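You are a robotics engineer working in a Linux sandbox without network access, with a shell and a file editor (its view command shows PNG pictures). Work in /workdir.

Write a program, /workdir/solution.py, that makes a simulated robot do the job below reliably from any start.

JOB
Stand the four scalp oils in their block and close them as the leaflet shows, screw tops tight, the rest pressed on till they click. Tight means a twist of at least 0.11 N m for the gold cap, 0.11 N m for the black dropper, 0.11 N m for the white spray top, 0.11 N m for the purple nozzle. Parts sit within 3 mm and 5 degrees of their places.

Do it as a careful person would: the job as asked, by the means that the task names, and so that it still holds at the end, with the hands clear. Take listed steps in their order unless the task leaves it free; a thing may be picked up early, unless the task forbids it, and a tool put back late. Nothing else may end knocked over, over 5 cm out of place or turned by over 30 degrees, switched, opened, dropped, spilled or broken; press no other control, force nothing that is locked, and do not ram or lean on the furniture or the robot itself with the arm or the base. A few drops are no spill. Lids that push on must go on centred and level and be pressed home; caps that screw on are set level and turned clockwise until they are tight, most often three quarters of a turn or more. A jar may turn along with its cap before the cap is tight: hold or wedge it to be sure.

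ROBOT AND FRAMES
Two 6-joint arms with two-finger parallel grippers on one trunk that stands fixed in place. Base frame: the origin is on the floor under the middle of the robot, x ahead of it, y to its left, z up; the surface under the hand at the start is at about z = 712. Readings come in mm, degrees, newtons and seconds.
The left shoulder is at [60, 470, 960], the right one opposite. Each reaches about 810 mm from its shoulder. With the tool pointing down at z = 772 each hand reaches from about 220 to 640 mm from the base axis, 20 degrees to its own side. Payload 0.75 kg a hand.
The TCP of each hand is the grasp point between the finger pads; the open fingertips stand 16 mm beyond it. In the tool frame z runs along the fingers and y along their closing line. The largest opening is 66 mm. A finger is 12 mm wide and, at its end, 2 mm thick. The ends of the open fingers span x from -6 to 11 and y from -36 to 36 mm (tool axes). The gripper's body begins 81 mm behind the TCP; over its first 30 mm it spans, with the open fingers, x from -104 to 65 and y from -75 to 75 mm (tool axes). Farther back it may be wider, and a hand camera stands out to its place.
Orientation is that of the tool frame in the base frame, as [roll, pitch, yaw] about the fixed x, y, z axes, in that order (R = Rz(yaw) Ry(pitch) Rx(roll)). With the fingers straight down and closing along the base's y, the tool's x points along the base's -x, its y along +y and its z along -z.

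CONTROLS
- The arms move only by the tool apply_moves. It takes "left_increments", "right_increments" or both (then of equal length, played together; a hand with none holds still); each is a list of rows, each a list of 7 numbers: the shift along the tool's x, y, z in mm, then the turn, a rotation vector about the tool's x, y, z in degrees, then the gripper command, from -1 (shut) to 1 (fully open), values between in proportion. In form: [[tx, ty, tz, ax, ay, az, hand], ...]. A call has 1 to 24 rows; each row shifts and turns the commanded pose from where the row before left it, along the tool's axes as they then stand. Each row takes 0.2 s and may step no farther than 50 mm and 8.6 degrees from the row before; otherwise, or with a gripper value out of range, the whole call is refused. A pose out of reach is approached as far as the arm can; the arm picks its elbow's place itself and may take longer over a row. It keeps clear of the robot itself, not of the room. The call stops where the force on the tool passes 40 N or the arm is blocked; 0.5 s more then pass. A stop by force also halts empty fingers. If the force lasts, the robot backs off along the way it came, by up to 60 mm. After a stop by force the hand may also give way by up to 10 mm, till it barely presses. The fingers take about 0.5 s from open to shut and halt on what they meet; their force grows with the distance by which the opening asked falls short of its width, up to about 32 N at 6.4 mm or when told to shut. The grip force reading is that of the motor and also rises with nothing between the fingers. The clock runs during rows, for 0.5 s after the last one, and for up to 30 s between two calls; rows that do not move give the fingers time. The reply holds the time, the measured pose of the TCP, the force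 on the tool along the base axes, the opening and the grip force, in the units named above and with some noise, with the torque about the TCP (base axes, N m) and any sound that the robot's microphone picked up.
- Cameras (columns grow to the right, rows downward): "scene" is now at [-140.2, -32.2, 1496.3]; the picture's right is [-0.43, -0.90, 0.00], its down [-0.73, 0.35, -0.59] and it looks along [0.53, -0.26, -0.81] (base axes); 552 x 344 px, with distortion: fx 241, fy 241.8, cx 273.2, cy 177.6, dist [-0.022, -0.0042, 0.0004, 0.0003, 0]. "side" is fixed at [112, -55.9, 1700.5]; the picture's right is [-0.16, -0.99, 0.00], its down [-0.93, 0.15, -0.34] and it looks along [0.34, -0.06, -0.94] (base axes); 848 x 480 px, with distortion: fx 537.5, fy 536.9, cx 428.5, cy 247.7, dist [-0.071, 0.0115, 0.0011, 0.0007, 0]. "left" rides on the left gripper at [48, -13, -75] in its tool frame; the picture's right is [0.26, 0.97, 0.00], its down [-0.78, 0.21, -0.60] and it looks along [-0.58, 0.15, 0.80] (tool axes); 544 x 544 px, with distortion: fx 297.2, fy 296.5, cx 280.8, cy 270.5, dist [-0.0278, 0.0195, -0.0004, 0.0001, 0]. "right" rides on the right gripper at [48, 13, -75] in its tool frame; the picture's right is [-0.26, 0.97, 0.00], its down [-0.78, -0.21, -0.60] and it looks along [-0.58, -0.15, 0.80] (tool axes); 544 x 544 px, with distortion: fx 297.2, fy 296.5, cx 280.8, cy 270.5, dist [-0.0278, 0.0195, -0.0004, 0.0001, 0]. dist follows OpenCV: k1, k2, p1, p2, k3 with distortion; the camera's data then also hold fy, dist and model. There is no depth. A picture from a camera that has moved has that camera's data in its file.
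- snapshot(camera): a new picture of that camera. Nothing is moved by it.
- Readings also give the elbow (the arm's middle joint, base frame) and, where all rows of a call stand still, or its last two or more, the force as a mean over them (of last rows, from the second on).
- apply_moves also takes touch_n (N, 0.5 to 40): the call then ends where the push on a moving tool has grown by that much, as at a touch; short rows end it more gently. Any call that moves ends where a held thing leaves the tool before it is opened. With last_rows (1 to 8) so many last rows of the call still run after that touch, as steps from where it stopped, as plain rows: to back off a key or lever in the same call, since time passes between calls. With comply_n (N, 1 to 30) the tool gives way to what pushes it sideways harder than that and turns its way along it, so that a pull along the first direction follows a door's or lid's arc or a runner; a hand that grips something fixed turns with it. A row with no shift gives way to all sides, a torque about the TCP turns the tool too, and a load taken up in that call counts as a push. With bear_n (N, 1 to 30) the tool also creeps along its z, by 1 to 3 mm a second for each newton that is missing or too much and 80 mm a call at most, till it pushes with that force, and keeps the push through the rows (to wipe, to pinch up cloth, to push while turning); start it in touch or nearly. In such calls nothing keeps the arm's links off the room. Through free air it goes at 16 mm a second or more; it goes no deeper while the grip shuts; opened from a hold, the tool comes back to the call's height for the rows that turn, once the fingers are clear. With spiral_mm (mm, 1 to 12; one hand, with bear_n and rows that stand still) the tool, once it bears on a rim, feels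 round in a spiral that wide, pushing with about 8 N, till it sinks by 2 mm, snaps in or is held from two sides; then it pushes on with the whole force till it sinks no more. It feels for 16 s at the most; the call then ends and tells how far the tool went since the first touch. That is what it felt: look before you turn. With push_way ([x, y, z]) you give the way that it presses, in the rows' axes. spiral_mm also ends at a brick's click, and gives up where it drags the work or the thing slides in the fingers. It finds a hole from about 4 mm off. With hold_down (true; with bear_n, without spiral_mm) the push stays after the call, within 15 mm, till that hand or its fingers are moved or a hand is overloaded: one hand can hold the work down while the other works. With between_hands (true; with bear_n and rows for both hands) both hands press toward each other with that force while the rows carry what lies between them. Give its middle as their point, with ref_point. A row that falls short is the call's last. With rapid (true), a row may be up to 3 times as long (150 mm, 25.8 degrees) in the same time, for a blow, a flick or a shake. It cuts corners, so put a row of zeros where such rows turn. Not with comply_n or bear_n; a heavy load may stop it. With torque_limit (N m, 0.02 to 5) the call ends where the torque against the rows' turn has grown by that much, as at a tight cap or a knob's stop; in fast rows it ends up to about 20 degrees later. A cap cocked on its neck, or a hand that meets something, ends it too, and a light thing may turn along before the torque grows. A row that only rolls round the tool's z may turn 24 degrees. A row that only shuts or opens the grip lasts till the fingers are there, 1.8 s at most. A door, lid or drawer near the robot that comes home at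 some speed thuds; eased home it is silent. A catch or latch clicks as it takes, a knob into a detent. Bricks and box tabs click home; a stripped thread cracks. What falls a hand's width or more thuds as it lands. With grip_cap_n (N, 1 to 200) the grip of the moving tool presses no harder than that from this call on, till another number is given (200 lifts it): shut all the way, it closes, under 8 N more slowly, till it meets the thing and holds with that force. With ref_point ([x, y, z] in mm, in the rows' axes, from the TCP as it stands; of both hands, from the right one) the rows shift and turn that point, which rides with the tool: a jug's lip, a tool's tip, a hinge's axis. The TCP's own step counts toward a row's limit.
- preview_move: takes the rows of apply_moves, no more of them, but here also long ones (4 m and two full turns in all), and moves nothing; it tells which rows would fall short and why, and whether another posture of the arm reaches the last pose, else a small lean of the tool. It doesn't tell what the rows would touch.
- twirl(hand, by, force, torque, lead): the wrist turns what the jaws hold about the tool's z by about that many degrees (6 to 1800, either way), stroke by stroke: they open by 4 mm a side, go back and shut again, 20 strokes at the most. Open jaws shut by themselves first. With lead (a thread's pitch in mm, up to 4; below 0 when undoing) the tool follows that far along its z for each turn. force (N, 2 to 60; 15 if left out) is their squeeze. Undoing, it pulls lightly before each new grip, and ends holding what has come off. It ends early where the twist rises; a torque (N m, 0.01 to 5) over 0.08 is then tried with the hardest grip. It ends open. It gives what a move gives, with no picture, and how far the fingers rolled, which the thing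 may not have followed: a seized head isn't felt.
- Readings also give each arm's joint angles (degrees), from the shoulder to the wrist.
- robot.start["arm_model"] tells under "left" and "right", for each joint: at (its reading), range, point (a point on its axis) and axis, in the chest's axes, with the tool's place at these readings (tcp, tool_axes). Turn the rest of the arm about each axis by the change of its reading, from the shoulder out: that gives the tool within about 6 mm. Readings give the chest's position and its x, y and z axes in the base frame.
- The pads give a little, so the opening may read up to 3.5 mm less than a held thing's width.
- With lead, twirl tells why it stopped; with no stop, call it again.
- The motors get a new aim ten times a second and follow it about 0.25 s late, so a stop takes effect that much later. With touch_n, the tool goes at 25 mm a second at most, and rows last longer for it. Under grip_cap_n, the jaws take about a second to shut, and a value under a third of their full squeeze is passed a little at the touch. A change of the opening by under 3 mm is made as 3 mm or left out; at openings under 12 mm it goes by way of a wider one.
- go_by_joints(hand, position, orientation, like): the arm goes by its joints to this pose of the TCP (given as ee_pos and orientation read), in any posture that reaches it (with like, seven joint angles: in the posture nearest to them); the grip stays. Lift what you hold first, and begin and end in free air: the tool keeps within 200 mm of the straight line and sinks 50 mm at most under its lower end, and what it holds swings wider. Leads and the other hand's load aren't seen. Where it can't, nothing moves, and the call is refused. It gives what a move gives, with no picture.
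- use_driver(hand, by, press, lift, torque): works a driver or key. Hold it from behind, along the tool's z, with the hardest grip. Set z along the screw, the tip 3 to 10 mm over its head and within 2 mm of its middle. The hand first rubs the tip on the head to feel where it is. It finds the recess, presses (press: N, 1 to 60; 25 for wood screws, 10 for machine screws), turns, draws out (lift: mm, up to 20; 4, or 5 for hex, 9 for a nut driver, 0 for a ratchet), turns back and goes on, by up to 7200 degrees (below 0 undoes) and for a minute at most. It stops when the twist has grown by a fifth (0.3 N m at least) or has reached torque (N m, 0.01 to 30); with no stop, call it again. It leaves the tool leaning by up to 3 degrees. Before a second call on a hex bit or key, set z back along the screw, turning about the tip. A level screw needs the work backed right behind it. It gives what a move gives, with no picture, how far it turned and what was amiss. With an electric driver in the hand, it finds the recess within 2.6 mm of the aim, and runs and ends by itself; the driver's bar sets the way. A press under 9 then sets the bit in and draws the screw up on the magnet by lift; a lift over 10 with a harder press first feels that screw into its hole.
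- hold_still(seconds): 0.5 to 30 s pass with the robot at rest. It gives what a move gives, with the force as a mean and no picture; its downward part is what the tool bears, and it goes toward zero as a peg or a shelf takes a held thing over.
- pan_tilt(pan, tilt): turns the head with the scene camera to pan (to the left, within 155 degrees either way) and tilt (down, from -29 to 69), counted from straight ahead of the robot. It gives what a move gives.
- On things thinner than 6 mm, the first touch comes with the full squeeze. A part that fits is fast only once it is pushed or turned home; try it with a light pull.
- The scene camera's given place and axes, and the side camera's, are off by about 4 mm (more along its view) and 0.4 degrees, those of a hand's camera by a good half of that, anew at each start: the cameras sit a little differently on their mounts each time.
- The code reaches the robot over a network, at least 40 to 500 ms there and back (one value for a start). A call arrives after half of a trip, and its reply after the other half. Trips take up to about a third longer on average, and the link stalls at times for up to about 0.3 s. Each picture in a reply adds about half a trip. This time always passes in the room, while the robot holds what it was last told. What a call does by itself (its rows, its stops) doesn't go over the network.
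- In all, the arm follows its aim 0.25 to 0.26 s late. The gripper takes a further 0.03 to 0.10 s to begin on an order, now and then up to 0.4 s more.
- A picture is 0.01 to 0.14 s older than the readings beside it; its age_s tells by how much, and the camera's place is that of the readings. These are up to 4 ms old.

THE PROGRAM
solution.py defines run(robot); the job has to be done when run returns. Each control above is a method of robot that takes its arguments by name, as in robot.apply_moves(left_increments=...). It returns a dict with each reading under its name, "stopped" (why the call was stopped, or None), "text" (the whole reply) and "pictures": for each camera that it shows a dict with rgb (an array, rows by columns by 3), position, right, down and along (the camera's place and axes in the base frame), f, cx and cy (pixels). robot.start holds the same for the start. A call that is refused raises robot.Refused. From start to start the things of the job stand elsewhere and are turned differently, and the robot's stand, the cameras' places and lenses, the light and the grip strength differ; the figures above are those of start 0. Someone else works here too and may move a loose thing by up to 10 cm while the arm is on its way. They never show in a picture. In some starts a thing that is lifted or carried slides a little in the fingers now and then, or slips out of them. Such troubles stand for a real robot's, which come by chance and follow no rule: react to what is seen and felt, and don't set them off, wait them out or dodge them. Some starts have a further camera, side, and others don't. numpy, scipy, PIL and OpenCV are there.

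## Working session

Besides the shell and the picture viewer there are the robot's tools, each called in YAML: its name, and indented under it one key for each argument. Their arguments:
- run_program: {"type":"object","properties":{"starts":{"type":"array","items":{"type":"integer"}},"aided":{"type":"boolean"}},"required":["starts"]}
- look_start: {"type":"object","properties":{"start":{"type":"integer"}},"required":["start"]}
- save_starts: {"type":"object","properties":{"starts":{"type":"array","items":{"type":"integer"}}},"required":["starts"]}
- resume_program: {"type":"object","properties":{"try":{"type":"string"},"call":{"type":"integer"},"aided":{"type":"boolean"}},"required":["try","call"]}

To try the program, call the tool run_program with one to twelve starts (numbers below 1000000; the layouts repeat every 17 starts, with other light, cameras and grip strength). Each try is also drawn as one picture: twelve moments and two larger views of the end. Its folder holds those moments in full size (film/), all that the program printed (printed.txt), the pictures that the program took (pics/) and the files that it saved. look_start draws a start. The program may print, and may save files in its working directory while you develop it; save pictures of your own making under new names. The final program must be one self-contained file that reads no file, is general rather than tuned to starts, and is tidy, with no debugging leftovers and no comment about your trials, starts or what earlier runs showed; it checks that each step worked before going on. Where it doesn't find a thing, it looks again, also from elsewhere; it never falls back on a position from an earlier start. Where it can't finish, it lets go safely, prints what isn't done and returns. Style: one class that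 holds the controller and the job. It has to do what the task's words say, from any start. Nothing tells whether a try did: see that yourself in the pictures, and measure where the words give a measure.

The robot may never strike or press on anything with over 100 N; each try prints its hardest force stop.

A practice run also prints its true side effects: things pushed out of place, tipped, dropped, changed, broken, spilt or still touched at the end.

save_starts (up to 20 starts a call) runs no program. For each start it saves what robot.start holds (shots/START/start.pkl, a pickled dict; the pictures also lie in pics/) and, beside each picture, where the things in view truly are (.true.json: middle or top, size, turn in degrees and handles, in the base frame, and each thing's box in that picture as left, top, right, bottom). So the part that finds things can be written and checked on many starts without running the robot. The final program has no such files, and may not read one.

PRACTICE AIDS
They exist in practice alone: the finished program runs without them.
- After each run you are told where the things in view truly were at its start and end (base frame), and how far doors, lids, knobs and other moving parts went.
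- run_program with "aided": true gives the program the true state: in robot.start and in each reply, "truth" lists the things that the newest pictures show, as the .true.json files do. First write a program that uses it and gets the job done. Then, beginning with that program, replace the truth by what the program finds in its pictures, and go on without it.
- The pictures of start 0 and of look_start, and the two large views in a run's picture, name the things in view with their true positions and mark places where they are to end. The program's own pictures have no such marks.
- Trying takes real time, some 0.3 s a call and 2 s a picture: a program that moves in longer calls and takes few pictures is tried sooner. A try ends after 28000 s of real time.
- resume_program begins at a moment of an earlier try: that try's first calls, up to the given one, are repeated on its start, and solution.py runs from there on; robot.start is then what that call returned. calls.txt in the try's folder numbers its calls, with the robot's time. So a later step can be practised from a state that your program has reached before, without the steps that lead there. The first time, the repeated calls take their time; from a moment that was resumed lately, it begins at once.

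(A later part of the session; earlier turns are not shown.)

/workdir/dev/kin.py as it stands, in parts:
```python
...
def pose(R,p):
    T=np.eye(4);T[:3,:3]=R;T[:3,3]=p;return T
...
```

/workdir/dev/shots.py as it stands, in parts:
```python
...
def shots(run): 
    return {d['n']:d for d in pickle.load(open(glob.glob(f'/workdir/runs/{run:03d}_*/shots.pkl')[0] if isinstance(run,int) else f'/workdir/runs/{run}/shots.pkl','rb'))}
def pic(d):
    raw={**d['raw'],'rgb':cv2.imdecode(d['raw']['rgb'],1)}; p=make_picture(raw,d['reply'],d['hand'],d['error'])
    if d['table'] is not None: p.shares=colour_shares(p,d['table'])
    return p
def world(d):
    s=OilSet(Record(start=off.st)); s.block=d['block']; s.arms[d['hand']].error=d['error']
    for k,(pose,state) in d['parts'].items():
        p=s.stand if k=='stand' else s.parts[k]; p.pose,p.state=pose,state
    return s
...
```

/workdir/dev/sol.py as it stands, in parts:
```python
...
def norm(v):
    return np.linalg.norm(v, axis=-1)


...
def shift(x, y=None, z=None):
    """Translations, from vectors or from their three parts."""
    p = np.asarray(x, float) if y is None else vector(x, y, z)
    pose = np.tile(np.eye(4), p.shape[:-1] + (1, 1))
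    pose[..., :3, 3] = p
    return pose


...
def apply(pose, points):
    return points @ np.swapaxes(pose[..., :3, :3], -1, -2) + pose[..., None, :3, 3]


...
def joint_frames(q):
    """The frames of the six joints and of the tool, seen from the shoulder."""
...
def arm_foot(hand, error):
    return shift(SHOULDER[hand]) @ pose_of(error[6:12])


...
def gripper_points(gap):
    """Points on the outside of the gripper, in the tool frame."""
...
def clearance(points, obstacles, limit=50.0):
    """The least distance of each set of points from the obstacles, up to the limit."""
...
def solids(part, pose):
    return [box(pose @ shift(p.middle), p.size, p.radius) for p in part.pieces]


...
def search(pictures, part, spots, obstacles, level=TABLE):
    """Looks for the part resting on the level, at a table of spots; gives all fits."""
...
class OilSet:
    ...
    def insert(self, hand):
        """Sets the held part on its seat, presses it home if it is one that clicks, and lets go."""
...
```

```bash
cd /workdir; cat src/p_close.py; cat dev/watch.py; cat dev/brief.sh dev/lg.sh dev/shots.py tmp/aided.py tmp/ed.py
```

```text
    # ------------------------------------------------------------ screwing and pressing

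    def plan_strokes(self, part, leans=range(-60, 61, 10)):
        """The hand, the grasp and the angles about the cap's axis for the longest easy stroke."""
        way, obstacles, best = part.holds[0], self.obstacles(part), None
        angles = np.arange(0, -720, -7.5) * DEG
        for hand, grasp in itertools.product(HANDS, grasps_of(part)):
            if grasp.hold is not way or grasp.past < max(way.pasts) or round(grasp.lean / DEG) not in leans:
                continue
            poses = part.pose @ turn('z', angles) @ grasp.poses[0]
            q = self.solve_joints(hand, poses)
            costs = self.posture_cost(hand, poses, way.width + 10, obstacles, 30)
            costs[1:][np.abs(np.diff(q, axis=0)).max(1) > 25 * DEG] = np.inf
            for count in (5, 7, 9, 13, 17, 23):
                windows = np.lib.stride_tricks.sliding_window_view(costs, count).max(1)
                score = windows.min() + 25 / (count - 1) + 3 * abs(grasp.lean)
                if best is None or score < best.score:
                    first = windows.argmin()
                    best = Record(score=score, hand=hand, hold=way, lean=grasp.lean, grasp=grasp.poses[0],
                                  angles=angles[first:first + count])
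        if not np.isfinite(best.score):
            raise Failed(f'no way was found to turn the {part.name}')
        return best

    def seated_height(self, part, pictures):
        """The part's pose on its seat and how far above home it is; fails if it isn't there."""
        rest = self.measure_seat(part, pictures)
        fits = [fit_part(pictures, part, rest @ shift(0, 0, z), (0.7, 0.7, 4, DEG, DEG, 3 * DEG), self.obstacles(part),
                         reaches=(7, 4, 2)) for z in (0, part.seat.home - part.seat.rest, 7)]
        fit = max(fits, key=lambda fit: fit.support)
        if fit.sight > 0.3 and fit.support < 0.35:
            self.forget(part)
            raise Failed(f'the {part.name} is not on its place')
        return fit.pose, (inverse(rest) @ fit.pose)[2, 3] + part.seat.rest - part.seat.home

    def screw(self, part):
        """Turns the cap clockwise, stroke by stroke, until the twist stops two strokes in a row, and draws it up."""
        move = self.plan_strokes(part)
        hand, width = move.hand, move.hold.width
        poses = part.pose @ turn('z', move.angles) @ move.grasp
        self.travel(hand, self.solve_joints(hand, self.hover(poses[0])), gap=OPEN)
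        pose, _ = self.seated_height(part, [self.look(hand)])
        poses = shift((pose - part.pose)[:3, 3]) @ poses
        goals = self.solve_joints(hand, poses)
        self.slide(hand, shift(0, 0, 20) @ poses[0], gap=width + 12, rest=0)
        self.slide(hand, poses[0], pace=7, rest=0)
        turned, stops = 0.0, 0
        while stops < 3 and turned < 1100 * DEG:
            self.settle(hand, poses[0], tolerance=1.3, tries=2)
            self.grip(hand, width - part.squeeze)
            if self.reply[hand + '_finger_gap'] < width - 4.5:
                self.forget(part)
                raise Failed(f'the {part.name} was not gripped')
            start = self.tool(hand)
            if stops == 2:
                self.tighten(hand, goals)
                stops = 3
            else:
                stopped = self.play(hand, goals[1:], push=3, torque_limit=(0.08, TIGHT + 0.01)[stops], rest=0)
                stops = stops + 1 if stopped and 'torque' in stopped else 0
            turned += abs(step_of(self.tool(hand) @ inverse(start))[5])
            self.grip(hand, width + 10)
            back = goals[norm(goals - self.joints(hand)).argmin()::-1]
            self.move(hand, back[:1] if stops == 3 else np.r_[back[:-1:2], back[-1:]], rest=0)
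        tool = self.tool(hand)
        self.slide(hand, shift(0, 0, 20) @ tool, pace=10, rest=0)
        self.slide(hand, self.hover(tool), pace=10)
        if stops < 3:
            raise Failed(f'the {part.name} did not get tight')

    def tighten(self, hand, goals):
        """Draws a cap up in small steps, since the arm springs back a little from a stop by torque."""
        twists = []
        for goal in np.stack([(goals[:4] + goals[1:5]) / 2, goals[1:5]], 1).reshape(-1, 6):
            self.move(hand, [goal], push=3, rest=0)
            twists.append(self.reply[hand + '_torque'][2])
            if twists[-1] - twists[0] > TIGHT + 0.07:
                break

    def press(self, hand, forces):
        """Pushes down, harder each time, until there is a click or the fingers slide."""
        arm, tool = self.arms[hand], self.tool(hand)
        q = self.solve_joints(hand, tool)
        for force in forces:
            if self.clicked or norm((tool - self.tool(hand))[:3, 3]) > 5:
                break
            arm.goal, arm.way = q, np.clip((self.solve_joints(hand, shift(0, 0, -1) @ tool) - q) / (0.03 * DEG), -1, 1)
            if self.play(hand, [q], push=force, rest=2):
                break

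    def push_home(self, part):
        """Presses the part on its seat with the fingertips until it clicks."""
        gap, top = 0.57 * part.holds[0].width, part.pieces[0].points[:, 2].max()
        lean, heading = (angles * DEG for angles in grid(range(-60, 61, 10), range(0, 360, 15)))
        corner = np.clip(lean / (20 * DEG), -1, 1) * PAD_HALF
        poses = part.pose @ tool_pose(top * UP, heading, lean) @ shift(-PAD_X - corner, 0, -TIP)
        costs = np.array([self.posture_cost(hand, poses, gap, self.obstacles(part), 30) + 3 * abs(lean) for hand in HANDS])
        h, k = np.unravel_index(costs.argmin(), costs.shape)
        hand = HANDS[h]
        if not np.isfinite(costs[h, k]):
            raise Failed(f'no way was found to press the {part.name}')
        self.travel(hand, self.solve_joints(hand, self.hover(poses[k])), gap=OPEN)
        pose, height = self.seated_height(part, [self.look(hand)])
        if height > 4.5:
            raise Failed(f'the {part.name} is not level on its place')
        tool = shift((pose - part.pose)[:3, 3]) @ poses[k]
        self.slide(hand, shift(0, 0, 15) @ tool, gap=gap, rest=3)
        self.slide(hand, shift(0, 0, 5) @ tool, pace=5, rest=0)
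        self.settle(hand, shift(0, 0, 5) @ tool, (0, 0, TIP), 0.7)
        self.slide(hand, shift(0, 0, -2) @ tool, pace=4)
        self.press(hand, part.seat.forces)
        self.slide(hand, self.hover(tool), pace=10)
        if not self.clicked:
            raise Failed(f'the {part.name} did not click')

    # ------------------------------------------------------------ the job

    def inspect(self, part):
        """Looks at the part on its seat from two sides; fails unless it is home."""
        middle = middle_of(part, self.seat_of(part)) + UP * (20 if part.seat.on is None else 0)
        pictures = [self.look_at(middle, 170, (-0.7, side, 0.7), part) for side in (0.4, -0.4)]
        _, height = self.seated_height(part, pictures)
        if height > 2.5:
            raise Failed(f'the {part.name} stands {height:.1f} mm too high')

    def transfer(self, part, later=None):
        """Takes the part to its seat, or to a place on the table from which that goes better."""
        move = self.plan(part, self.goal_of(part), part.seat.rise, later)
        self.pick(part, move)
        if move.state == 'set':
            self.insert(move.hand)
        else:
            self.put_down(move.hand, move.place, move.state)

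    def goal_of(self, part):
        """Where the part will be set on, once all under it is home."""
        base = self.parts.get(part.seat.on)
        below = self.block if base is None else self.goal_of(base) @ shift(0, 0, base.seat.home - base.seat.rest)
        return below @ shift(0, part.seat.aside, part.seat.rest)

    def home_of(self, part):
        return self.goal_of(part) @ shift(0, 0, part.seat.home - part.seat.rest)

    def fetch_early(self, part):
        """Moves the part to an open place if the filled block would stand in the way of taking it."""
        parts = list(self.parts.values())
        earlier = parts[:[other is part for other in parts].index(True)]
        later = self.obstacles(part, *earlier) + [thing for other in earlier for thing in solids(other, self.home_of(other))]
        now = self.reach_cost(part, self.obstacles(part))
        if part.state != 'racked' and self.reach_cost(part, later) > max(now + 1, 3):
            self.transfer(part, later)

    def mount(self, part):
        """Does the leaflet's step for the part and checks it."""
        for _ in range(4):
            if part.state != 'set':
                self.transfer(part)
        if part.state != 'set':
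            raise Failed(f'the {part.name} did not get to its place')
        if part.seat.on is not None and not part.seat.forces:
            self.screw(part)
        if part.seat.forces and not self.clicked:
            self.push_home(part)
        self.inspect(part)
        part.pose, part.done = self.home_of(part), True

    def make_safe(self):
        """Brings the working hand out from among the things, and empties it."""
        hand = self.active
        if hand is None:
            return
        arm = self.arms[hand]
        if arm.load is None:
            self.grip(hand, min(max(arm.gap, self.reply[hand + '_finger_gap'] + 8), OPEN))
        arm.goal = self.joints(hand)
        rise = 50 - (arm.load.part.low if arm.load else 0)
        path = self.line_path(hand, shift(0, 0, rise) @ self.tool(hand), 10)
        if joint_room(path).min() < -2 * DEG:
            path = self.joint_path(hand, arm.goal, self.raised(hand, arm.goal, rise), 12)
        self.play(hand, path)
        if arm.load is not None:
            self.free_hand(hand)

    def persist(self, step, *arguments, tries=6):
        """Does a step; after a failure it frees the hand, finds what is missing and tries again."""
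        for attempt in range(tries):
            try:
                if attempt:
                    self.make_safe()
                    self.find_missing()
                return step(*arguments)
            except (Failed, self.robot.Refused) as trouble:
                print(f'{self.reply["time_s"]:.0f} s: {trouble}')
        raise Failed('a step failed too often')

    def prepare(self):
        for hand in HANDS:
            self.park(hand)
        for hand in HANDS:
            if self.arms[hand].table is None:
                self.learn_arm(hand)

    def assemble(self):
        self.prepare()
        self.persist(self.find_missing, tries=2)
        for part in self.parts.values():
            self.persist(self.fetch_early, part)
        for part in self.parts.values():
            self.persist(self.mount, part)

    def work(self):
        try:
            self.assemble()
        except (Failed, self.robot.Refused) as trouble:
            print('Stopped:', trouble)
        for step in (self.make_safe, lambda: self.active and self.park(self.active)):
            try:
                step()
            except (Failed, self.robot.Refused) as trouble:
                print('While clearing the hands:', trouble)
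        left = [part.name for part in self.parts.values() if not part.done]
        print('Not done: ' + ', '.join(left) if left else 'All four oils stand closed in their block.')


def run(robot):
    OilSet(robot).work()
"""logging subclass for practice runs"""
from probe import *
import copy,traceback,functools
KEY={v:k for k,v in NAMES.items()}; KEY['stand']='dropper stand'
class Tap:
    def __init__(s,robot,owner): s.r=robot; s.o=owner; s.start=robot.start; s.Refused=robot.Refused; s.n=0
    def __getattr__(s,name):
        def call(**kw):
            s.n+=1; r=getattr(s.r,name)(**kw)
            for t in r.get('truth') or []: s.o.tr[t['name']]=t
            if name=='snapshot': s.o.seen={t['name']:t for t in r.get('truth') or []}
            h=[l for l in r['text'].split('\n') if l.startswith('heard')]
            if h or r.get('stopped'): s.o.say('  !',name,h or '',(r.get('stopped') or '')[:90])
            return r
        return call
class Watch(OilSet):
    def __init__(s,robot):
        s.tr={}; s.seen={}; s.out=open('log.txt','w'); s.shots=[]; s.stage=''; super().__init__(Tap(robot,s))
    def say(s,*a): print('%d/%.0f'%(s.robot.n,s.reply['time_s']),*a,file=s.out,flush=True)
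    def key(s,p): return 'stand' if p is s.stand else [k for k,q in s.parts.items() if q is p][0]
    def W(s): return s.block@inverse(shift(*s.tr['marble bottle block']['centre'][:2],746))
    def off(s,p,pose):
        t=s.seen.get(KEY[s.key(p)])
        if not t: return ''
        d=(inverse(s.W())@pose@[0,0,(p.low+p.high)/2,1])[:3]-t['centre']
        a=''
        if t['tilt']>30 and p is not s.stand: a='dyaw %.0f'%(wrap(np.arctan2(pose[1,2],pose[0,2])-(t['yaw']-90)*DEG)/DEG)
        return 'err %s tilt %.0f/%.0f %s'%(d.round(1),np.arccos(pose[2,2].clip(-1,1))/DEG,t['tilt'],a)
    def snapshot(s,hand):
        raw=s.robot.snapshot(camera=hand)['pictures'][hand]; a=s.arms[hand]
        s.shots.append(dict(n=s.robot.n,stage=s.stage,hand=hand,raw={**raw,'rgb':cv2.imencode('.png',raw['rgb'])[1]},reply={k:v for k,v in s.reply.items() if k.startswith((hand,'time'))},error=a.error.copy(),table=a.table,block=s.block,seen=s.seen,
            parts={s.key(p):(p.pose,p.state) for p in (s.stand,*s.parts.values())},load=a.load and (s.key(a.load.part),a.load.pose,a.load.taken)))
        p=make_picture(raw,s.reply,hand,a.error); p.n=s.robot.n; return p
    def state(s,name):
        d={k:v for k,v in s.__dict__.items() if k not in('robot','reply','out','shots')}
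        d['arms']={h:Record(**{**a.__dict__,'views':[],'fingers':[]}) for h,a in s.arms.items()}; d['fixtures']={k:v for k,v in s.fixtures.items() if k!='clutter'}
        pickle.dump(d,open(f'state_{s.robot.n}.pkl','wb')); s.say('== state',name)
    def restore(s,path):
        s.__dict__.update(pickle.load(open(path,'rb'))); new={**make_parts(),'stand':make_stand()}
        for p in (s.stand,*s.parts.values()): p.__dict__.update({a:b for a,b in new[s.key(p)].__dict__.items() if a not in('pose','state','done')})
        s.robot.n=int(path.split('_')[-1][:-4])
        if len(s.clutter): s.fixtures['clutter']=cloud(s.clutter)
        s.restored=True
    restored=False
    def prepare(s):
        if not s.restored: super().prepare()
    def survey(s): s.stage='survey'; s.state('survey'); r=super().survey(); s.say('clutter',len(s.clutter),'bare',len(s.bare)); return r
    def sightings(s,p,pics):
        F=super().sightings(p,pics); s.say('  sight',s.key(p),len(pics),' | '.join('%s %s %.2f %.1f'%(f.state[:3],middle_of(p,f.pose)[:2].round(),f.support,f.sight) for f in F[:3])); return F
    def locate(s,p,pics):
        s.stage='locate '+s.key(p); r=super().locate(p,pics); s.say('located',s.key(p),p.state,r and s.off(p,p.pose)); return r
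    def plan(s,p,*a):
        t=time.time(); m=super().plan(p,*a); s.say('plan',s.key(p),m.hand,'lean',round(m.lean/DEG),'w',m.hold.width,m.state,m.place[:3,3].round(),'cost %.1f %.1fs'%(m.cost,time.time()-t)); return m
    def pick(s,p,m): s.stage='pick '+s.key(p); super().pick(p,m); s.say('picked gap',s.reply[m.hand+'_finger_gap'],s.reply[m.hand+'_grip_force'])
    def refit(s,p,pics):
        f=fit_part(pics[-1:],p,p.pose,SPREAD[p.state],s.obstacles(p),reaches=(14,7,3,2)); s.say('  refit s%.2f v%.2f'%(f.support,f.sight),(middle_of(p,f.pose)-middle_of(p)).round(1),s.off(p,f.pose)); super().refit(p,pics)
    def look_at_load(s,h):
        pic=super().look_at_load(h); l=s.arms[h].load; f=fit_part(l.views[-1:],l.part,l.pose,SPREAD['held'],[],PADS,(2,),.5); pads=PADS; l.first=getattr(l,'first',l.taken)
        s.say('  load s%.2f'%f.support,(step_of(inverse(pads)@l.pose@inverse(l.first)@pads)/[1,1,1,DEG,DEG,DEG]).round(1)[[0,2,4]],s.off(l.part,pic.tool@l.pose)); return pic
    def measure_seat(s,p,pics):
        T=super().measure_seat(p,pics)
        if not p.done: s.say('  seat',s.key(p),(T-s.goal_of(p))[:3,3].round(1))
        return T
    def insert(s,h): s.stage='set '+s.key(s.arms[h].load.part); super().insert(h); s.say('inserted',s.stage[4:])
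    def tighten(s,h,g): s.tw=[]; super().tighten(h,g); s.say('  tighten',s.tw,s.reply[h+'_grip_force']); s.tw=None
    tw=None
    def trim(s,h,k):
        d=(tool_at(h,s.joints(h))-tool_at(h,s.arms[h].goal))[:3,3]
        if norm(d)>3.5: s.say('    off',h,k,d.round(1),(s.arms[h].goal/DEG).round())
        super().trim(h,k)
    def sink(s,h,place,hs):
        s.trace=[]; s.place=place; r=super().sink(h,place,hs); s.say('    sink',r,' '.join('%.1f:%s'%(z,d.round(1)) for z,d in zip(hs,s.trace))); s.trace=None; return r
    trace=None
    def slide(s,h,*a,**k):
        super().slide(h,*a,**k)
        if s.trace is not None and s.arms[h].load: s.trace.append((s.tool(h)@s.arms[h].load.pose-s.place)[:3,3])
    def loosen(s,l): s.say('  loosen'); super().loosen(l)
    def push_home(s,p): s.stage='push '+s.key(p); s.say('push_home'); super().push_home(p)
    def put_down(s,h,*a): s.stage='put'; super().put_down(h,*a)
    def press(s,h,F):
        z=s.tool(h)[:3,3]; super().press(h,F)
        if F: s.say('press',s.clicked,(s.tool(h)[:3,3]-z).round(1),s.reply[h+'_ft_force'])
    def plan_strokes(s,p):
        s.stage='screw '+s.key(p); m=super().plan_strokes(p); s.say('strokes',m.hand,'lean',round(m.lean/DEG),'span',round(np.ptp(m.angles)/DEG),'score %.1f'%m.score); return m
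    def play(s,h,goals,**kw):
        T=s.tool(h); r=super().play(h,goals,**kw)
        if s.tw is not None: s.tw.append(s.reply[h+'_torque'][2])
        if kw.get('push',0)>3: s.say('    push',kw['push'],(s.tool(h)-T)[:3,3].round(1),s.reply[h+'_ft_force'])
        if 'torque_limit' in kw: s.say('  stroke %.0f'%(step_of(s.tool(h)@inverse(T))[5]/DEG),'gap',s.reply[h+'_finger_gap'],s.reply[h+'_torque'])
        return r
    def seated_height(s,p,pics):
        T,z=super().seated_height(p,pics); s.say('seated',s.key(p),'%.1f'%z,s.off(p,T)); return T,z
    def inspect(s,p): s.stage='inspect '+s.key(p); super().inspect(p)
    def fetch_early(s,p):
        if p is s.parts['brown']: s.state('fetch')
        if not p.done: super().fetch_early(p)
    def mount(s,p):
        if not p.done: s.state(s.key(p)); super().mount(p)
    def make_safe(s): s.say('MAKE SAFE',traceback.format_exc(-1).strip().split('\n')[-1]); s.stage='safe'; super().make_safe()
    def persist(s,step,*a,**k):
        def wrapped(*a):
            try: return step(*a)
            except Exception as e: s.say('FAILED',repr(e)[:200],[f.name for f in traceback.extract_tb(e.__traceback__)][1:]); raise
        return super().persist(wrapped,*a,**k)
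    def go(s):
        t=time.time(); c=time.process_time()
        try: s.work()
        finally: pickle.dump(s.shots,open('shots.pkl','wb')); print('calls',s.robot.n,'pics',len(s.shots),'sim',s.reply['time_s'],'real %.0f cpu %.0f'%(time.time()-t,time.process_time()-c))
#!/bin/bash
for r in "$@"; do echo "#### $r"; grep -a "plan \|FAILED\|loosen\|push_home\|thud\|crack\|strokes\|located .* False\|left the tool\|force on" runs/$r/log.txt | sed 's/^[0-9]*\/[0-9]* *loosen/L/; s/cost //; s/ [0-9.]*s$//; s/plan //; s/lean //' | cut -c1-110 | tr '\n' ';' | sed 's/;L/ L/g; s/;/\n/g'; done
#!/bin/bash
# lg.sh RUN lo hi [pattern to drop]
awk -F/ -v a=$2 -v b=$3 '$1>=a && $1<=b' runs/$1/log.txt | grep -v "${4:-XXXX}" | cut -c1-${W:-140}
from watch import *
import off
def shots(run): 
    return {d['n']:d for d in pickle.load(open(glob.glob(f'/workdir/runs/{run:03d}_*/shots.pkl')[0] if isinstance(run,int) else f'/workdir/runs/{run}/shots.pkl','rb'))}
def pic(d):
    raw={**d['raw'],'rgb':cv2.imdecode(d['raw']['rgb'],1)}; p=make_picture(raw,d['reply'],d['hand'],d['error'])
    if d['table'] is not None: p.shares=colour_shares(p,d['table'])
    return p
def world(d):
    s=OilSet(Record(start=off.st)); s.block=d['block']; s.arms[d['hand']].error=d['error']
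    for k,(pose,state) in d['parts'].items():
        p=s.stand if k=='stand' else s.parts[k]; p.pose,p.state=pose,state
    return s
def over(p,part,pose,obs=(),im=None):
    im=cv2.resize(p.rgb,None,fx=2,fy=2,interpolation=cv2.INTER_CUBIC) if im is None else im
    e=outline(p,part,pose,list(obs)); px=e.pixels.copy()
    if len(px):
        match_outline(p,likeness(p,part),e,2)
        for a,w in zip(px,e.weights): cv2.circle(im,tuple(int(v) for v in (a*2+.5)*4),6,(0,255,255) if w>.5 else (255,0,0),-1,cv2.LINE_AA,2)
    return im
def show(run,ns,cols=3,size=540,zoom=None):
    S=shots(run); ims=[]
    for n in ns:
        d=S[n]; p=pic(d); s=world(d); im=cv2.resize(p.rgb,None,fx=2,fy=2,interpolation=cv2.INTER_CUBIC)
        if d['load']:
            part=s.parts[d['load'][0]]; f=fit_part([p],part,p.tool@d['load'][1],SPREAD['held'],[],p.tool@PADS,(6,4,2),.5); im=over(p,part,f.pose,im=im)
        for k,q in s.parts.items():
            if q.pose is not None and q.state!='held' and (inverse(p.camera)@q.pose)[2,3]>30: im=over(p,q,q.pose,s.obstacles(q)[1:],im)
        if d['block'] is not None:
            for a in project(p,apply(d['block'],BLOCK_EDGES.points)): cv2.circle(im,tuple(int(v) for v in np.clip(a*2+.5,-99,9999)*4),5,(255,0,255),-1,cv2.LINE_AA,2)
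        if zoom: im=im[zoom[1]*2:zoom[3]*2,zoom[0]*2:zoom[2]*2]
        ims.append(im)
    viz.sheet(ims,'/workdir/tmp/a.png',cols,['%d %s'%(n,S[n]['stage']) for n in ns],size=size)
if __name__=='__main__':
    a=sys.argv[1:]; show(int(a[0]) if a[0].isdigit() else a[0],list(map(int,a[1:])),cols=3 if len(a)<8 else 4,size=540 if len(a)<8 else 400)
import sys; sys.path.insert(0,'/workdir/dev')
from watch import *
def run(robot): Watch(robot).go()

def sub(p,*pairs):
    s=open(p).read()
    for a,b in zip(pairs[::2],pairs[1::2]):
        assert s.count(a)==1,(p,a,s.count(a)); s=s.replace(a,b)
    open(p,'w').write(s)
def cut(p,a,b,new):
    s=open(p).read(); i=s.index(a); j=s.index(b,i) if b else len(s); open(p,'w').write(s[:i]+new+s[j:])
```

```bash
cd /workdir; ls runs | tail -8; dev/lg.sh 027_start41 625 668; python3 dev/shots.py 027_start41 635 637 639 646 648 650
```

```text
022_start5
023_start5
024_start5
025_start5
026_start5
027_start34
027_start41
027_start43
632/1031   seat spray [ 0.1 -0.1 -0.2]
632/1031 seated spray 0.3 err [ 0.  -0.1  0.6] tilt 0/0 
632/1031 == state cover
632/1031 plan cover right lean 50 w 24 set [446. 109. 821.] cost 8.0 0.3s
634/1039     off right 0.7 [-3.9  2.4 -0.2] [  31.   49.   81.   75.   37. -105.]
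635/1039   refit s1.42 v1.00 [ 0.4  0.2 -0.1] err [0.6 0.3 0.2] tilt 0/0 
637/1041   refit s1.26 v1.00 [-0.2  0.7 -0. ] err [0.5 0.9 0.1] tilt 0/0 
638/1043     off right 0.4 [ 6.4  5.7 21.8] [  33.   58.   74.   78.   36. -108.]
639/1043   refit s1.34 v1.00 [ 0.3  0.4 -0.4] err [0.7 0.7 0. ] tilt 0/0 
639/1043     off right 0.35 [ 6.4  5.7 21.8] [  33.   58.   74.   78.   36. -108.]
640/1045     off right 0.35 [ 7.2  5.2 21.5] [  33.   58.   75.   79.   35. -108.]
641/1045   ! apply_moves  stopped in row 1 (right hand): the force on the tool passed its limit at 49 N (the reading
641/1046 FAILED Failed('the right arm was stopped in row 1 (right hand): the force on the tool passed its limit at 49 N (the readings are fr
641/1046 MAKE SAFE NoneType: None
644/1050 == state cover
644/1050 plan cover right lean 50 w 24 set [446. 109. 821.] cost 8.0 0.2s
646/1052   refit s1.42 v1.00 [ 0.1  0.3 -0.1] err [0.6 0.5 0.3] tilt 0/0 
648/1054   refit s1.37 v1.00 [-0.3  0.3  0.1] err [0.3 0.8 0.4] tilt 0/0 
649/1056     off right 0.4 [ 6.3  6.7 22.5] [  33.   59.   73.   76.   38. -107.]
650/1056   refit s1.35 v1.00 [ 0.4  0.2 -0.2] err [0.8 0.7 0.3] tilt 0/0 
650/1056     off right 0.35 [ 6.3  6.7 22.5] [  33.   59.   73.   76.   38. -107.]
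651/1057     off right 0.35 [ 0.1 14.2 22.2] [  31.   61.   67.   70.   44. -105.]
652/1058     off right 0.35 [ 0.1 14.3 22.2] [  31.   61.   67.   70.   44. -105.]
653/1058   ! apply_moves  stopped in row 1 (right hand): the force on the tool passed its limit at 40 N (the reading
653/1059 FAILED Failed('the right arm was stopped in row 1 (right hand): the force on the tool passed its limit at 40 N (the readings are fr
653/1059 MAKE SAFE NoneType: None
656/1063 == state cover
656/1063 plan cover right lean 35 w 24 set [446. 109. 821.] cost 8.7 0.1s
658/1066   refit s1.42 v1.00 [-0.1 -0.6  0.1] err [ 0.4 -0.1  0.5] tilt 0/0 
660/1068   refit s1.37 v1.00 [-0.2  0.3  0.1] err [0.3 0.2 0.6] tilt 0/0 
661/1070     off right 0.4 [3.1 0.2 4.5] [ 37.  57.  69.  43.  33. -69.]
662/1070   refit s1.39 v1.00 [ 0.5  0.3 -0.3] err [0.8 0.2 0.4] tilt 0/0 
662/1070     off right 0.35 [3.1 0.2 4.5] [ 37.  57.  69.  43.  33. -69.]
663/1071     off right 0.35 [ 9.1 -5.6  6.6] [ 38.  55.  72.  41.  28. -60.]
664/1072     off right 0.35 [ 4.3 -1.2  5.1] [ 38.  55.  72.  41.  28. -60.]
665/1073     off right 0.35 [ 4.8 -1.   4.8] [ 38.  55.  72.  41.  28. -60.]
666/1074     off right 0.35 [ 4.  -1.4  4.3] [ 38.  55.  72.  41.  28. -60.]
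```

View /workdir/tmp/a.png

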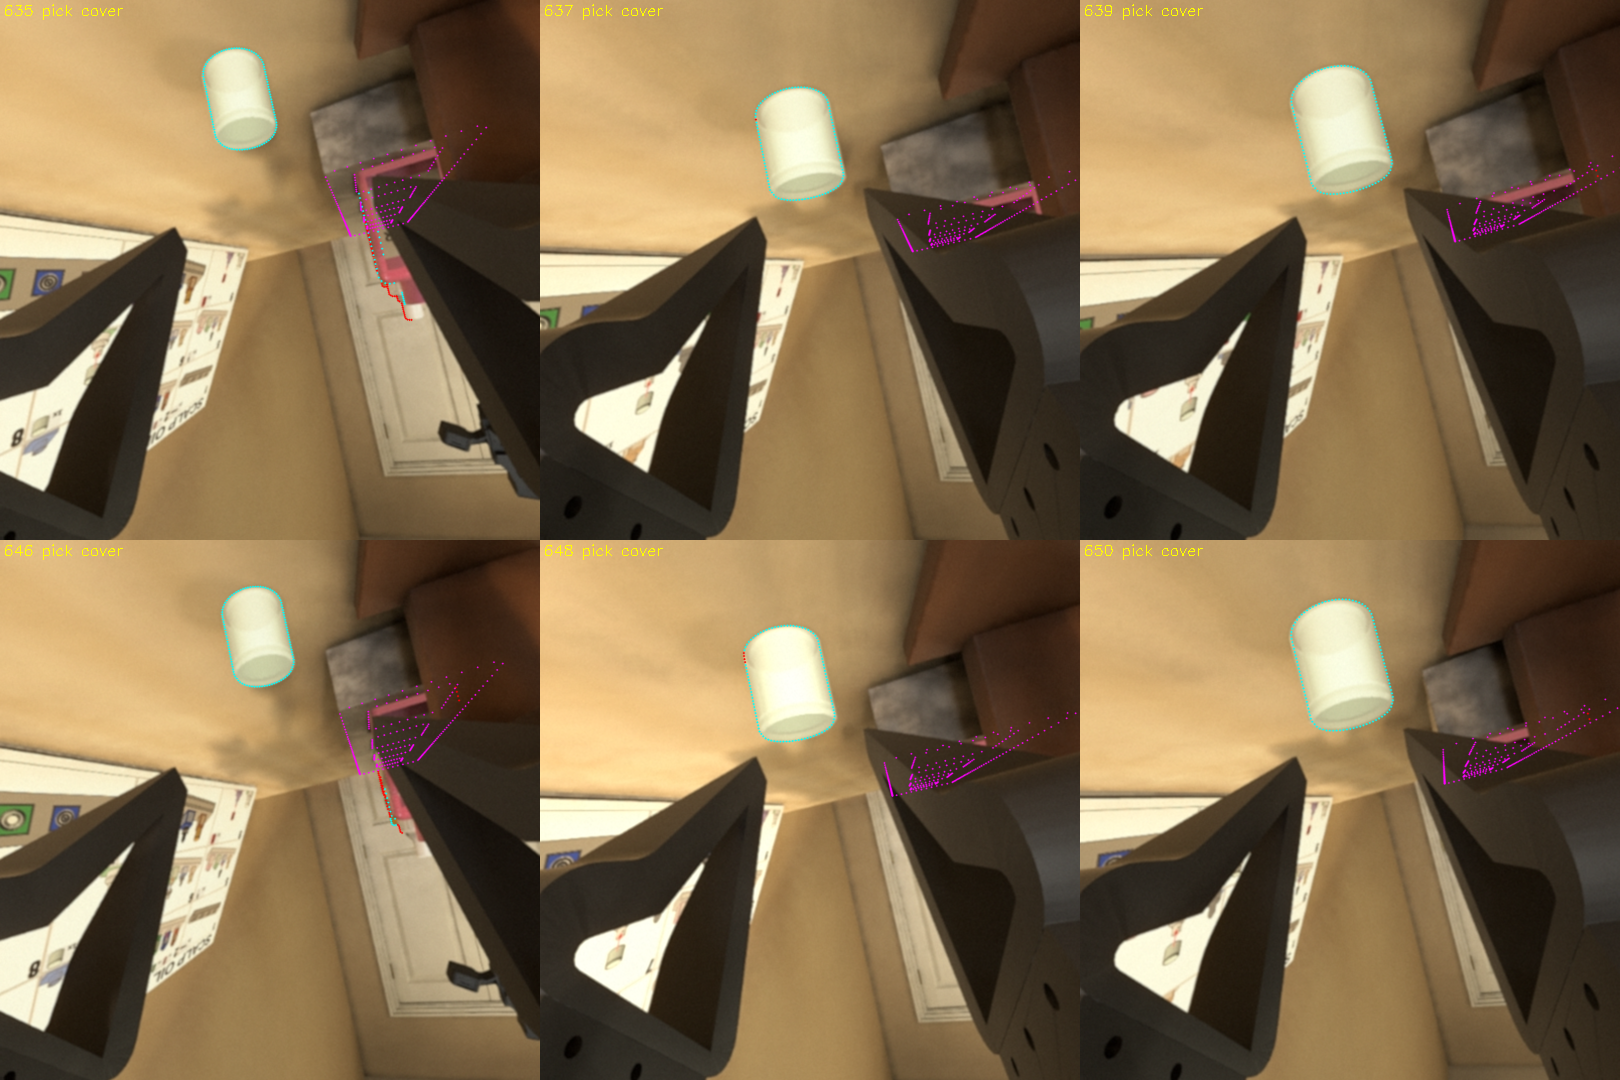

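```bash
cd /workdir; ls runs/027_start41 runs/027_start41/film; cat > tmp/t30.py <<'E'
import sys; sys.path.insert(0,'/workdir/dev')
from shots import *
S=shots('027_start41')
for n in (637,639,650,662):
    d=S[n]; p=pic(d); s=world(d); T=p.tool
    print(n,T[:3,3].round(),'z',T[:3,2].round(2),'x',T[:3,0].round(2),'y',T[:3,1].round(2),(p.joints/DEG).round(), d['reply']['right_elbow'], d['reply']['right_ft_force'])
    pts=apply(T,gripper_points(36))
    for k,q in list(s.parts.items())+[('stand',s.stand)]:
        if q.pose is not None:
            c=clearance(pts[:,None],solids(q,q.pose),80); print('   ',k,q.state,q.pose[:3,3].round(),'%.1f'%c.min(),gripper_points(36)[c.argmin()].round())
    c=clearance(pts[:,None],[box(s.block @ shift(0, 0, -17), BLOCK_SIZE)],80); print('   block',c.min())
    fr=[arm_foot('right',d['error'])@f for f in joint_frames(p.joints+d['error'][:6])]
    print('   elbow',fr[2][:3,3].round(),'wrist',fr[4][:3,3].round())
E
python3 tmp/t30.py
```

```text
runs/027_start41:
calls.txt
film
film.png
log.txt
pics
printed.txt
shots.pkl
solution.py
state_161.pkl
state_184.pkl
state_222.pkl
state_262.pkl
state_310.pkl
state_352.pkl
state_388.pkl
state_45.pkl
state_464.pkl
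state_553.pkl
state_632.pkl
state_644.pkl
state_656.pkl
state_705.pkl
state_783.pkl

runs/027_start41/film:
00_0s.png
01_54s.png
02_96s.png
03_149s.png
04_219s.png
05_316s.png
06_448s.png
07_614s.png
08_858s.png
09_1004s.png
10_1179s.png
11_1310s.png
637 [505. -38. 758.] z [ 0.13  0.76 -0.64] x [-0.11 -0.63 -0.77] y [-0.98  0.17  0.  ] [  33.   54.   77.   79.   34. -106.] [292.9, -316.9, 1085.9] [-6.0, -3.4, 6.5]
    brown set [445. 235. 720.] 80.0 [ -1. -18.  16.]
    blue set [445. 173. 720.] 80.0 [ -1. -18.  16.]
    green set [446. 109. 720.] 80.0 [ -1. -18.  16.]
    pink set [446.  43. 720.] 51.0 [-1. 18. 16.]
    plug set [445. 235. 800.] 80.0 [ -1. -18.  16.]
    gold set [445. 235. 787.] 80.0 [ -1. -18.  16.]
    dropper set [445. 173. 787.] 80.0 [ -1. -18.  16.]
    spray set [446. 109. 804.] 80.0 [ -1. -18.  16.]
    cover standing [504. -34. 712.] 6.0 [ 8. 18. 16.]
    nozzle lying [236. -49. 731.] 80.0 [ -1. -18.  16.]
    tip lying [ 284. -122.  719.] 80.0 [ -1. -18.  16.]
    stand standing [ 409. -104.  712.] 0.0 [ 25.  76. -73.]
   block 30
   elbow [ 292. -315. 1084.] wrist [ 479. -190.  885.]
639 [510. -31. 757.] z [ 0.11  0.78 -0.62] x [-0.14 -0.6  -0.79] y [-0.98  0.18  0.04] [  33.   57.   74.   79.   37. -104.] [298.1, -316.0, 1075.1] [-9.2, -7.6, 22.8]
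    brown set [445. 235. 720.] 80.0 [ -1. -18.  16.]
    blue set [445. 173. 720.] 80.0 [ -1. -18.  16.]
    green set [446. 109. 720.] 80.0 [ -1. -18.  16.]
    pink set [446.  43. 720.] 47.0 [ 0. 20. 16.]
    plug set [445. 235. 800.] 80.0 [ -1. -18.  16.]
    gold set [445. 235. 787.] 80.0 [ -1. -18.  16.]
    dropper set [445. 173. 787.] 80.0 [ -1. -18.  16.]
    spray set [446. 109. 804.] 80.0 [ -1. -18.  16.]
    cover standing [504. -34. 712.] 6.0 [ 8. 18. 16.]
    nozzle lying [236. -49. 731.] 80.0 [ -1. -18.  16.]
    tip lying [ 284. -122.  719.] 80.0 [ -1. -18.  16.]
    stand standing [ 409. -104.  712.] 0.0 [ 25.  76. -73.]
   block 25
   elbow [ 297. -314. 1074.] wrist [ 488. -187.  880.]
650 [510. -30. 757.] z [ 0.08  0.78 -0.62] x [-0.11 -0.61 -0.79] y [-0.99  0.13  0.03] [  33.   57.   72.   77.   39. -104.] [299.9, -317.1, 1071.0] [-9.2, -10.2, 23.4]
    brown set [445. 235. 720.] 80.0 [ -1. -18.  16.]
    blue set [445. 173. 720.] 80.0 [ -1. -18.  16.]
    green set [446. 109. 720.] 80.0 [ -1. -18.  16.]
    pink set [446.  43. 720.] 46.0 [ 0. 20. 16.]
    plug set [445. 235. 800.] 80.0 [ -1. -18.  16.]
    gold set [445. 235. 787.] 80.0 [ -1. -18.  16.]
    dropper set [445. 173. 787.] 80.0 [ -1. -18.  16.]
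    spray set [446. 109. 804.] 80.0 [ -1. -18.  16.]
    cover standing [504. -33. 712.] 7.0 [ 8. 18. 16.]
    nozzle lying [236. -49. 731.] 80.0 [ -1. -18.  16.]
    tip lying [ 284. -122.  719.] 80.0 [ -1. -18.  16.]
    stand standing [ 409. -104.  712.] 0.0 [ 25.  76. -73.]
   block 24
   elbow [ 299. -314. 1070.] wrist [ 494. -187.  880.]
662 [507. -35. 741.] z [ 0.12  0.57 -0.81] x [-0.19 -0.79 -0.58] y [-0.97  0.23  0.01] [ 37.  57.  68.  44.  34. -68.] [286.9, -301.0, 1074.9] [1.4, -2.3, 12.8]
    brown set [445. 235. 720.] 80.0 [ -1. -18.  16.]
    blue set [445. 173. 720.] 80.0 [ -1. -18.  16.]
    green set [446. 109. 720.] 80.0 [ -1. -18.  16.]
    pink set [446.  43. 720.] 51.0 [-1. 18. 16.]
    plug set [445. 235. 800.] 80.0 [ -1. -18.  16.]
    gold set [445. 235. 787.] 80.0 [ -1. -18.  16.]
    dropper set [445. 173. 787.] 80.0 [ -1. -18.  16.]
    spray set [446. 109. 804.] 80.0 [ -1. -18.  16.]
    cover standing [504. -34. 712.] 3.0 [ 8. 18. 16.]
    nozzle lying [236. -49. 731.] 80.0 [ -1. -18.  16.]
    tip lying [ 284. -122.  719.] 80.0 [ -1. -18.  16.]
    stand standing [ 409. -104.  712.] 0.0 [ 25.  76. -73.]
   block 29
   elbow [ 286. -298. 1074.] wrist [ 483. -149.  903.]
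```

```bash
cd /workdir; grep -a "picked gap\|FAILED\|located\|== state\|left the tool" runs/027_start43/log.txt | cut -c1-130 | sed -n '12,80p'; grep -ah "    off" runs/02*/log.txt | sed 's/.*off [a-z]* //' | python3 -c "
import sys,re,numpy as np
r=[]
for l in sys.stdin:
    k=l.split()[0]; v=np.array(re.search(r'\[(.*?)\]',l).group(1).split(),float); r.append((np.linalg.norm(v),k))
print(len(r),[(round(a,1),k) for a,k in sorted(r)[::-1][:30]])"
```

```text
153/323 located nozzle lying err [ 0.4 -0.3 -0.1] tilt 110/110 dyaw 0
159/339 located tip lying err [ 0.3  0.6 -0.6] tilt 90/89 dyaw 0
159/339 == state fetch
169/356 picked gap 22.4 10.6
170/356   ! apply_moves  stopped in row 14 (left hand): the held thing left the tool; the commanded pose is now the
170/360 FAILED Failed('the left arm was stopped in row 14 (left hand): the held thing left the tool; the commanded pose is now the
183/375 == state brown
195/392 picked gap 26.3 26.7
226/426 == state blue
235/440 picked gap 33.0 26.4
274/483 == state green
283/498 picked gap 37.2 26.5
310/528 == state pink
320/542 picked gap 41.4 26.5
348/571 == state plug
361/585 picked gap 14.8 18.2
392/619 == state gold
404/634 picked gap 24.4 26.8
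485/752 == state dropper
494/764 picked gap 24.9 26.8
564/872 == state spray
568/877 FAILED Failed('the white spray top is not where it was') ['mount', 'mount', 'transfer', 'pick', 'pick', 'refit', 'refit']
570/881 == state survey
631/966 located stand standing err [ 0.3 -0.3  0.1] tilt 0/0 
635/975 located spray racked err [ 0.7 -0.4  0.6] tilt 0/0 
635/975 == state spray
638/983 FAILED Failed('the white spray top is not where it was') ['mount', 'mount', 'transfer', 'pick', 'pick', 'refit', 'refit']
640/986 == state survey
701/1071 located stand standing err [ 0.3 -0.4  0. ] tilt 0/0 
705/1080 located spray racked err [ 0.7 -0.5  0.5] tilt 0/0 
705/1080 == state spray
719/1100 picked gap 26.9 26.5
786/1202 == state cover
788/1207 FAILED Failed('the clear spray cover is not where it was') ['mount', 'mount', 'transfer', 'pick', 'pick', 'refit', 'refit
790/1210 == state survey
849/1286 located cover lying err [-0.3 -0.2 -0.2] tilt 90/90 dyaw 180
849/1286 == state cover
860/1303 picked gap 22.4 8.5
924/1356 FAILED Failed('the clear spray cover would not go on') ['mount', 'mount', 'transfer', 'insert', 'insert', 'pass_gate']
939/1373 == state cover
948/1385 picked gap 22.4 10.2
1013/1437 FAILED Failed('the clear spray cover would not go on') ['mount', 'mount', 'transfer', 'insert', 'insert', 'pass_gate']
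1024/1450 == state cover
1037/1463 picked gap 23.0 12.9
1106/1518 FAILED Failed('the clear spray cover would not go on') ['mount', 'mount', 'transfer', 'insert', 'insert', 'pass_gate']
1118/1531 == state cover
1127/1541 picked gap 22.7 10.4
1197/1596 FAILED Failed('the clear spray cover would not go on') ['mount', 'mount', 'transfer', 'insert', 'insert', 'pass_gate']
1210/1610 == state cover
1220/1621 picked gap 23.2 13.2
1279/1668 FAILED Failed('the clear spray cover would not go on') ['mount', 'mount', 'transfer', 'insert', 'insert', 'pass_gate']
204 [(np.float64(26.4), '0.35'), (np.float64(26.4), '0.35'), (np.float64(26.1), '0.7'), (np.float64(24.3), '0.4'), (np.float64(24.3), '0.35'), (np.float64(23.4), '0.4'), (np.float64(23.4), '0.35'), (np.float64(23.3), '0.35'), (np.float64(12.6), '0.35'), (np.float64(8.4), '0.7'), (np.float64(7.7), '0.7'), (np.float64(7.7), '0.7'), (np.float64(7.4), '0.7'), (np.float64(7.4), '0.7'), (np.float64(7.4), '0.7'), (np.float64(7.4), '0.7'), (np.float64(7.4), '0.7'), (np.float64(7.3), '0.7'), (np.float64(7.1), '0.7'), (np.float64(7.1), '0.7'), (np.float64(7.1), '0.7'), (np.float64(6.9), '0.35'), (np.float64(6.8), '0.35'), (np.float64(6.8), '0.35'), (np.float64(6.5), '0.35'), (np.float64(6.5), '0.7'), (np.float64(6.4), '0.7'), (np.float64(6.4), '0.35'), (np.float64(6.4), '0.7'), (np.float64(6.3), '0.7')]
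```

```bash
cd /workdir; grep -a "    off" runs/02*/log.txt | grep " 0.7 " | awk '{print}' | python3 -c "
import sys,re,numpy as np
for l in sys.stdin:
    v=np.array(re.search(r'\[(.*?)\]',l).group(1).split(),float)
    if np.linalg.norm(v)>8: print(l.strip())"; dev/lg.sh 027_start43 564 569; dev/lg.sh 027_start43 635 639;  dev/lg.sh 027_start43 843 862; python3 dev/shots.py 027_start43 566 568 638 847 849 851
```

```text
runs/027_start41/log.txt:119/240     off right 0.7 [-4.4  0.3 -7.1] [31. 57. 59. 75. 38. 57.]
runs/027_start41/log.txt:670/1080     off right 0.7 [-20.4   5.9 -15.2] [55. 55. 42.  5. 48. -4.]
564/872   seat dropper [ 0.5 -0.  -0.2]
564/872 seated dropper 1.0 err [0.4 0.1 0.3] tilt 0/0 
564/872 == state spray
564/872 plan spray left lean 50 w 27.5 set [448. 161. 808.] cost 8.5 0.1s
566/875   refit s0.60 v0.72 [-0.4  1.1 -3.7] err [ 0.1  0.1 -3.3] tilt 0/0 
567/877     off left 0.4 [ 2.6 -0.7  3.2] [-53.  61.  49.   3.  21.  -5.]
568/877   refit s0.67 v1.00 [ 2.5 -2.9  2. ] err [ 2.5 -2.8 -1.3] tilt 0/0 
568/877 FAILED Failed('the white spray top is not where it was') ['mount', 'mount', 'transfer', 'pick', 'pick', 'refit', 'refit']
568/877 MAKE SAFE NoneType: None
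635/975   sight spray 2 rac [ 497. -118.] 1.41 2.0 | lyi [702. 373.] 0.70 1.0 | lyi [698. 368.] 0.49 1.0
635/975 located spray racked err [ 0.7 -0.4  0.6] tilt 0/0 
635/975 == state spray
635/975 plan spray left lean 50 w 27.5 set [448. 161. 808.] cost 8.4 0.1s
636/978     off right 0.7 [ 1.9 -0.8 -3.2] [ -4. -22. 120.  -1.  83.  -2.]
638/983   refit s0.40 v1.00 [-0.5  0.4 -1. ] err [ 0.2 -0.  -0.4] tilt 0/0 
638/983 FAILED Failed('the white spray top is not where it was') ['mount', 'mount', 'transfer', 'pick', 'pick', 'refit', 'refit']
638/983 MAKE SAFE NoneType: None
845/1277 clutter 8156 bare 360
845/1277   sight cover 9 lyi [229. -52.] 1.31 4.7 | sta [229. -52.] 0.51 4.7 | lyi [ 509. -338.] 0.49 1.5
849/1286   sight cover 2 lyi [229. -52.] 1.11 2.0 | sta [230. -52.] 0.72 2.0 | set [448. 161.] 0.00 0.0
849/1286 located cover lying err [-0.3 -0.2 -0.2] tilt 90/90 dyaw 180
849/1286 == state cover
849/1286 plan cover left lean 50 w 24 set [448. 161. 821.] cost 5.4 0.1s
851/1294     off left 0.7 [-3.  -0.2 -3. ] [-56.  49.  78. -49.  58. -69.]
852/1294   refit s1.24 v1.00 [ 0.5  0.6 -0. ] err [ 0.2  0.4 -0.2] tilt 90/90 dyaw 179
854/1296   refit s1.03 v1.00 [-0.8 -0.2 -0.6] err [-0.6  0.2 -0.8] tilt 90/90 dyaw -180
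856/1298   refit s1.12 v1.00 [-0.3  0.2 -0.7] err [-0.7  0.4 -1.2] tilt 90/90 dyaw -179
860/1303 picked gap 22.4 8.5
862/1307   load s1.01 [ 0.9 -1.2 -0.5] err [ 0.8  1.8 -0.3] tilt 1/179 dyaw -26Traceback (most recent call last):
  File "/workdir/dev/shots.py", line 35, in <module>
    a=sys.argv[1:]; show(int(a[0]) if a[0].isdigit() else a[0],list(map(int,a[1:])),cols=3 if len(a)<8 else 4,size=540 if len(a)<8 else 400)
                    ~~~~^^^^^^^^^^^^^^^^^^^^^^^^^^^^^^^^^^^^^^^^^^^^^^^^^^^^^^^^^^^^^^^^^^^^^^^^^^^^^^^^^^^^^^^^^^^^^^^^^^^^^^^^^^^^^^^^^^^^
  File "/workdir/dev/shots.py", line 24, in show
    d=S[n]; p=pic(d); s=world(d); im=cv2.resize(p.rgb,None,fx=2,fy=2,interpolation=cv2.INTER_CUBIC)
      ~^^^
KeyError: 851
```

```bash
cd /workdir; python3 dev/shots.py 027_start43 566 568 638 847 849 852;  dev/lg.sh 027_start41 666 674
```

```text
666/1074     off right 0.35 [ 4.  -1.4  4.3] [ 38.  55.  72.  41.  28. -60.]
669/1078 picked gap 22.6 14.9
670/1080     off right 0.7 [-20.4   5.9 -15.2] [55. 55. 42.  5. 48. -4.]
671/1080   load s1.33 [ 0.4 -0.2  0.4] err [0.5 0.1 0.3] tilt 2/2 
673/1082   load s1.37 [ 0.4 -0.3  0.7] err [0.3 0.5 0.7] tilt 2/2 
```

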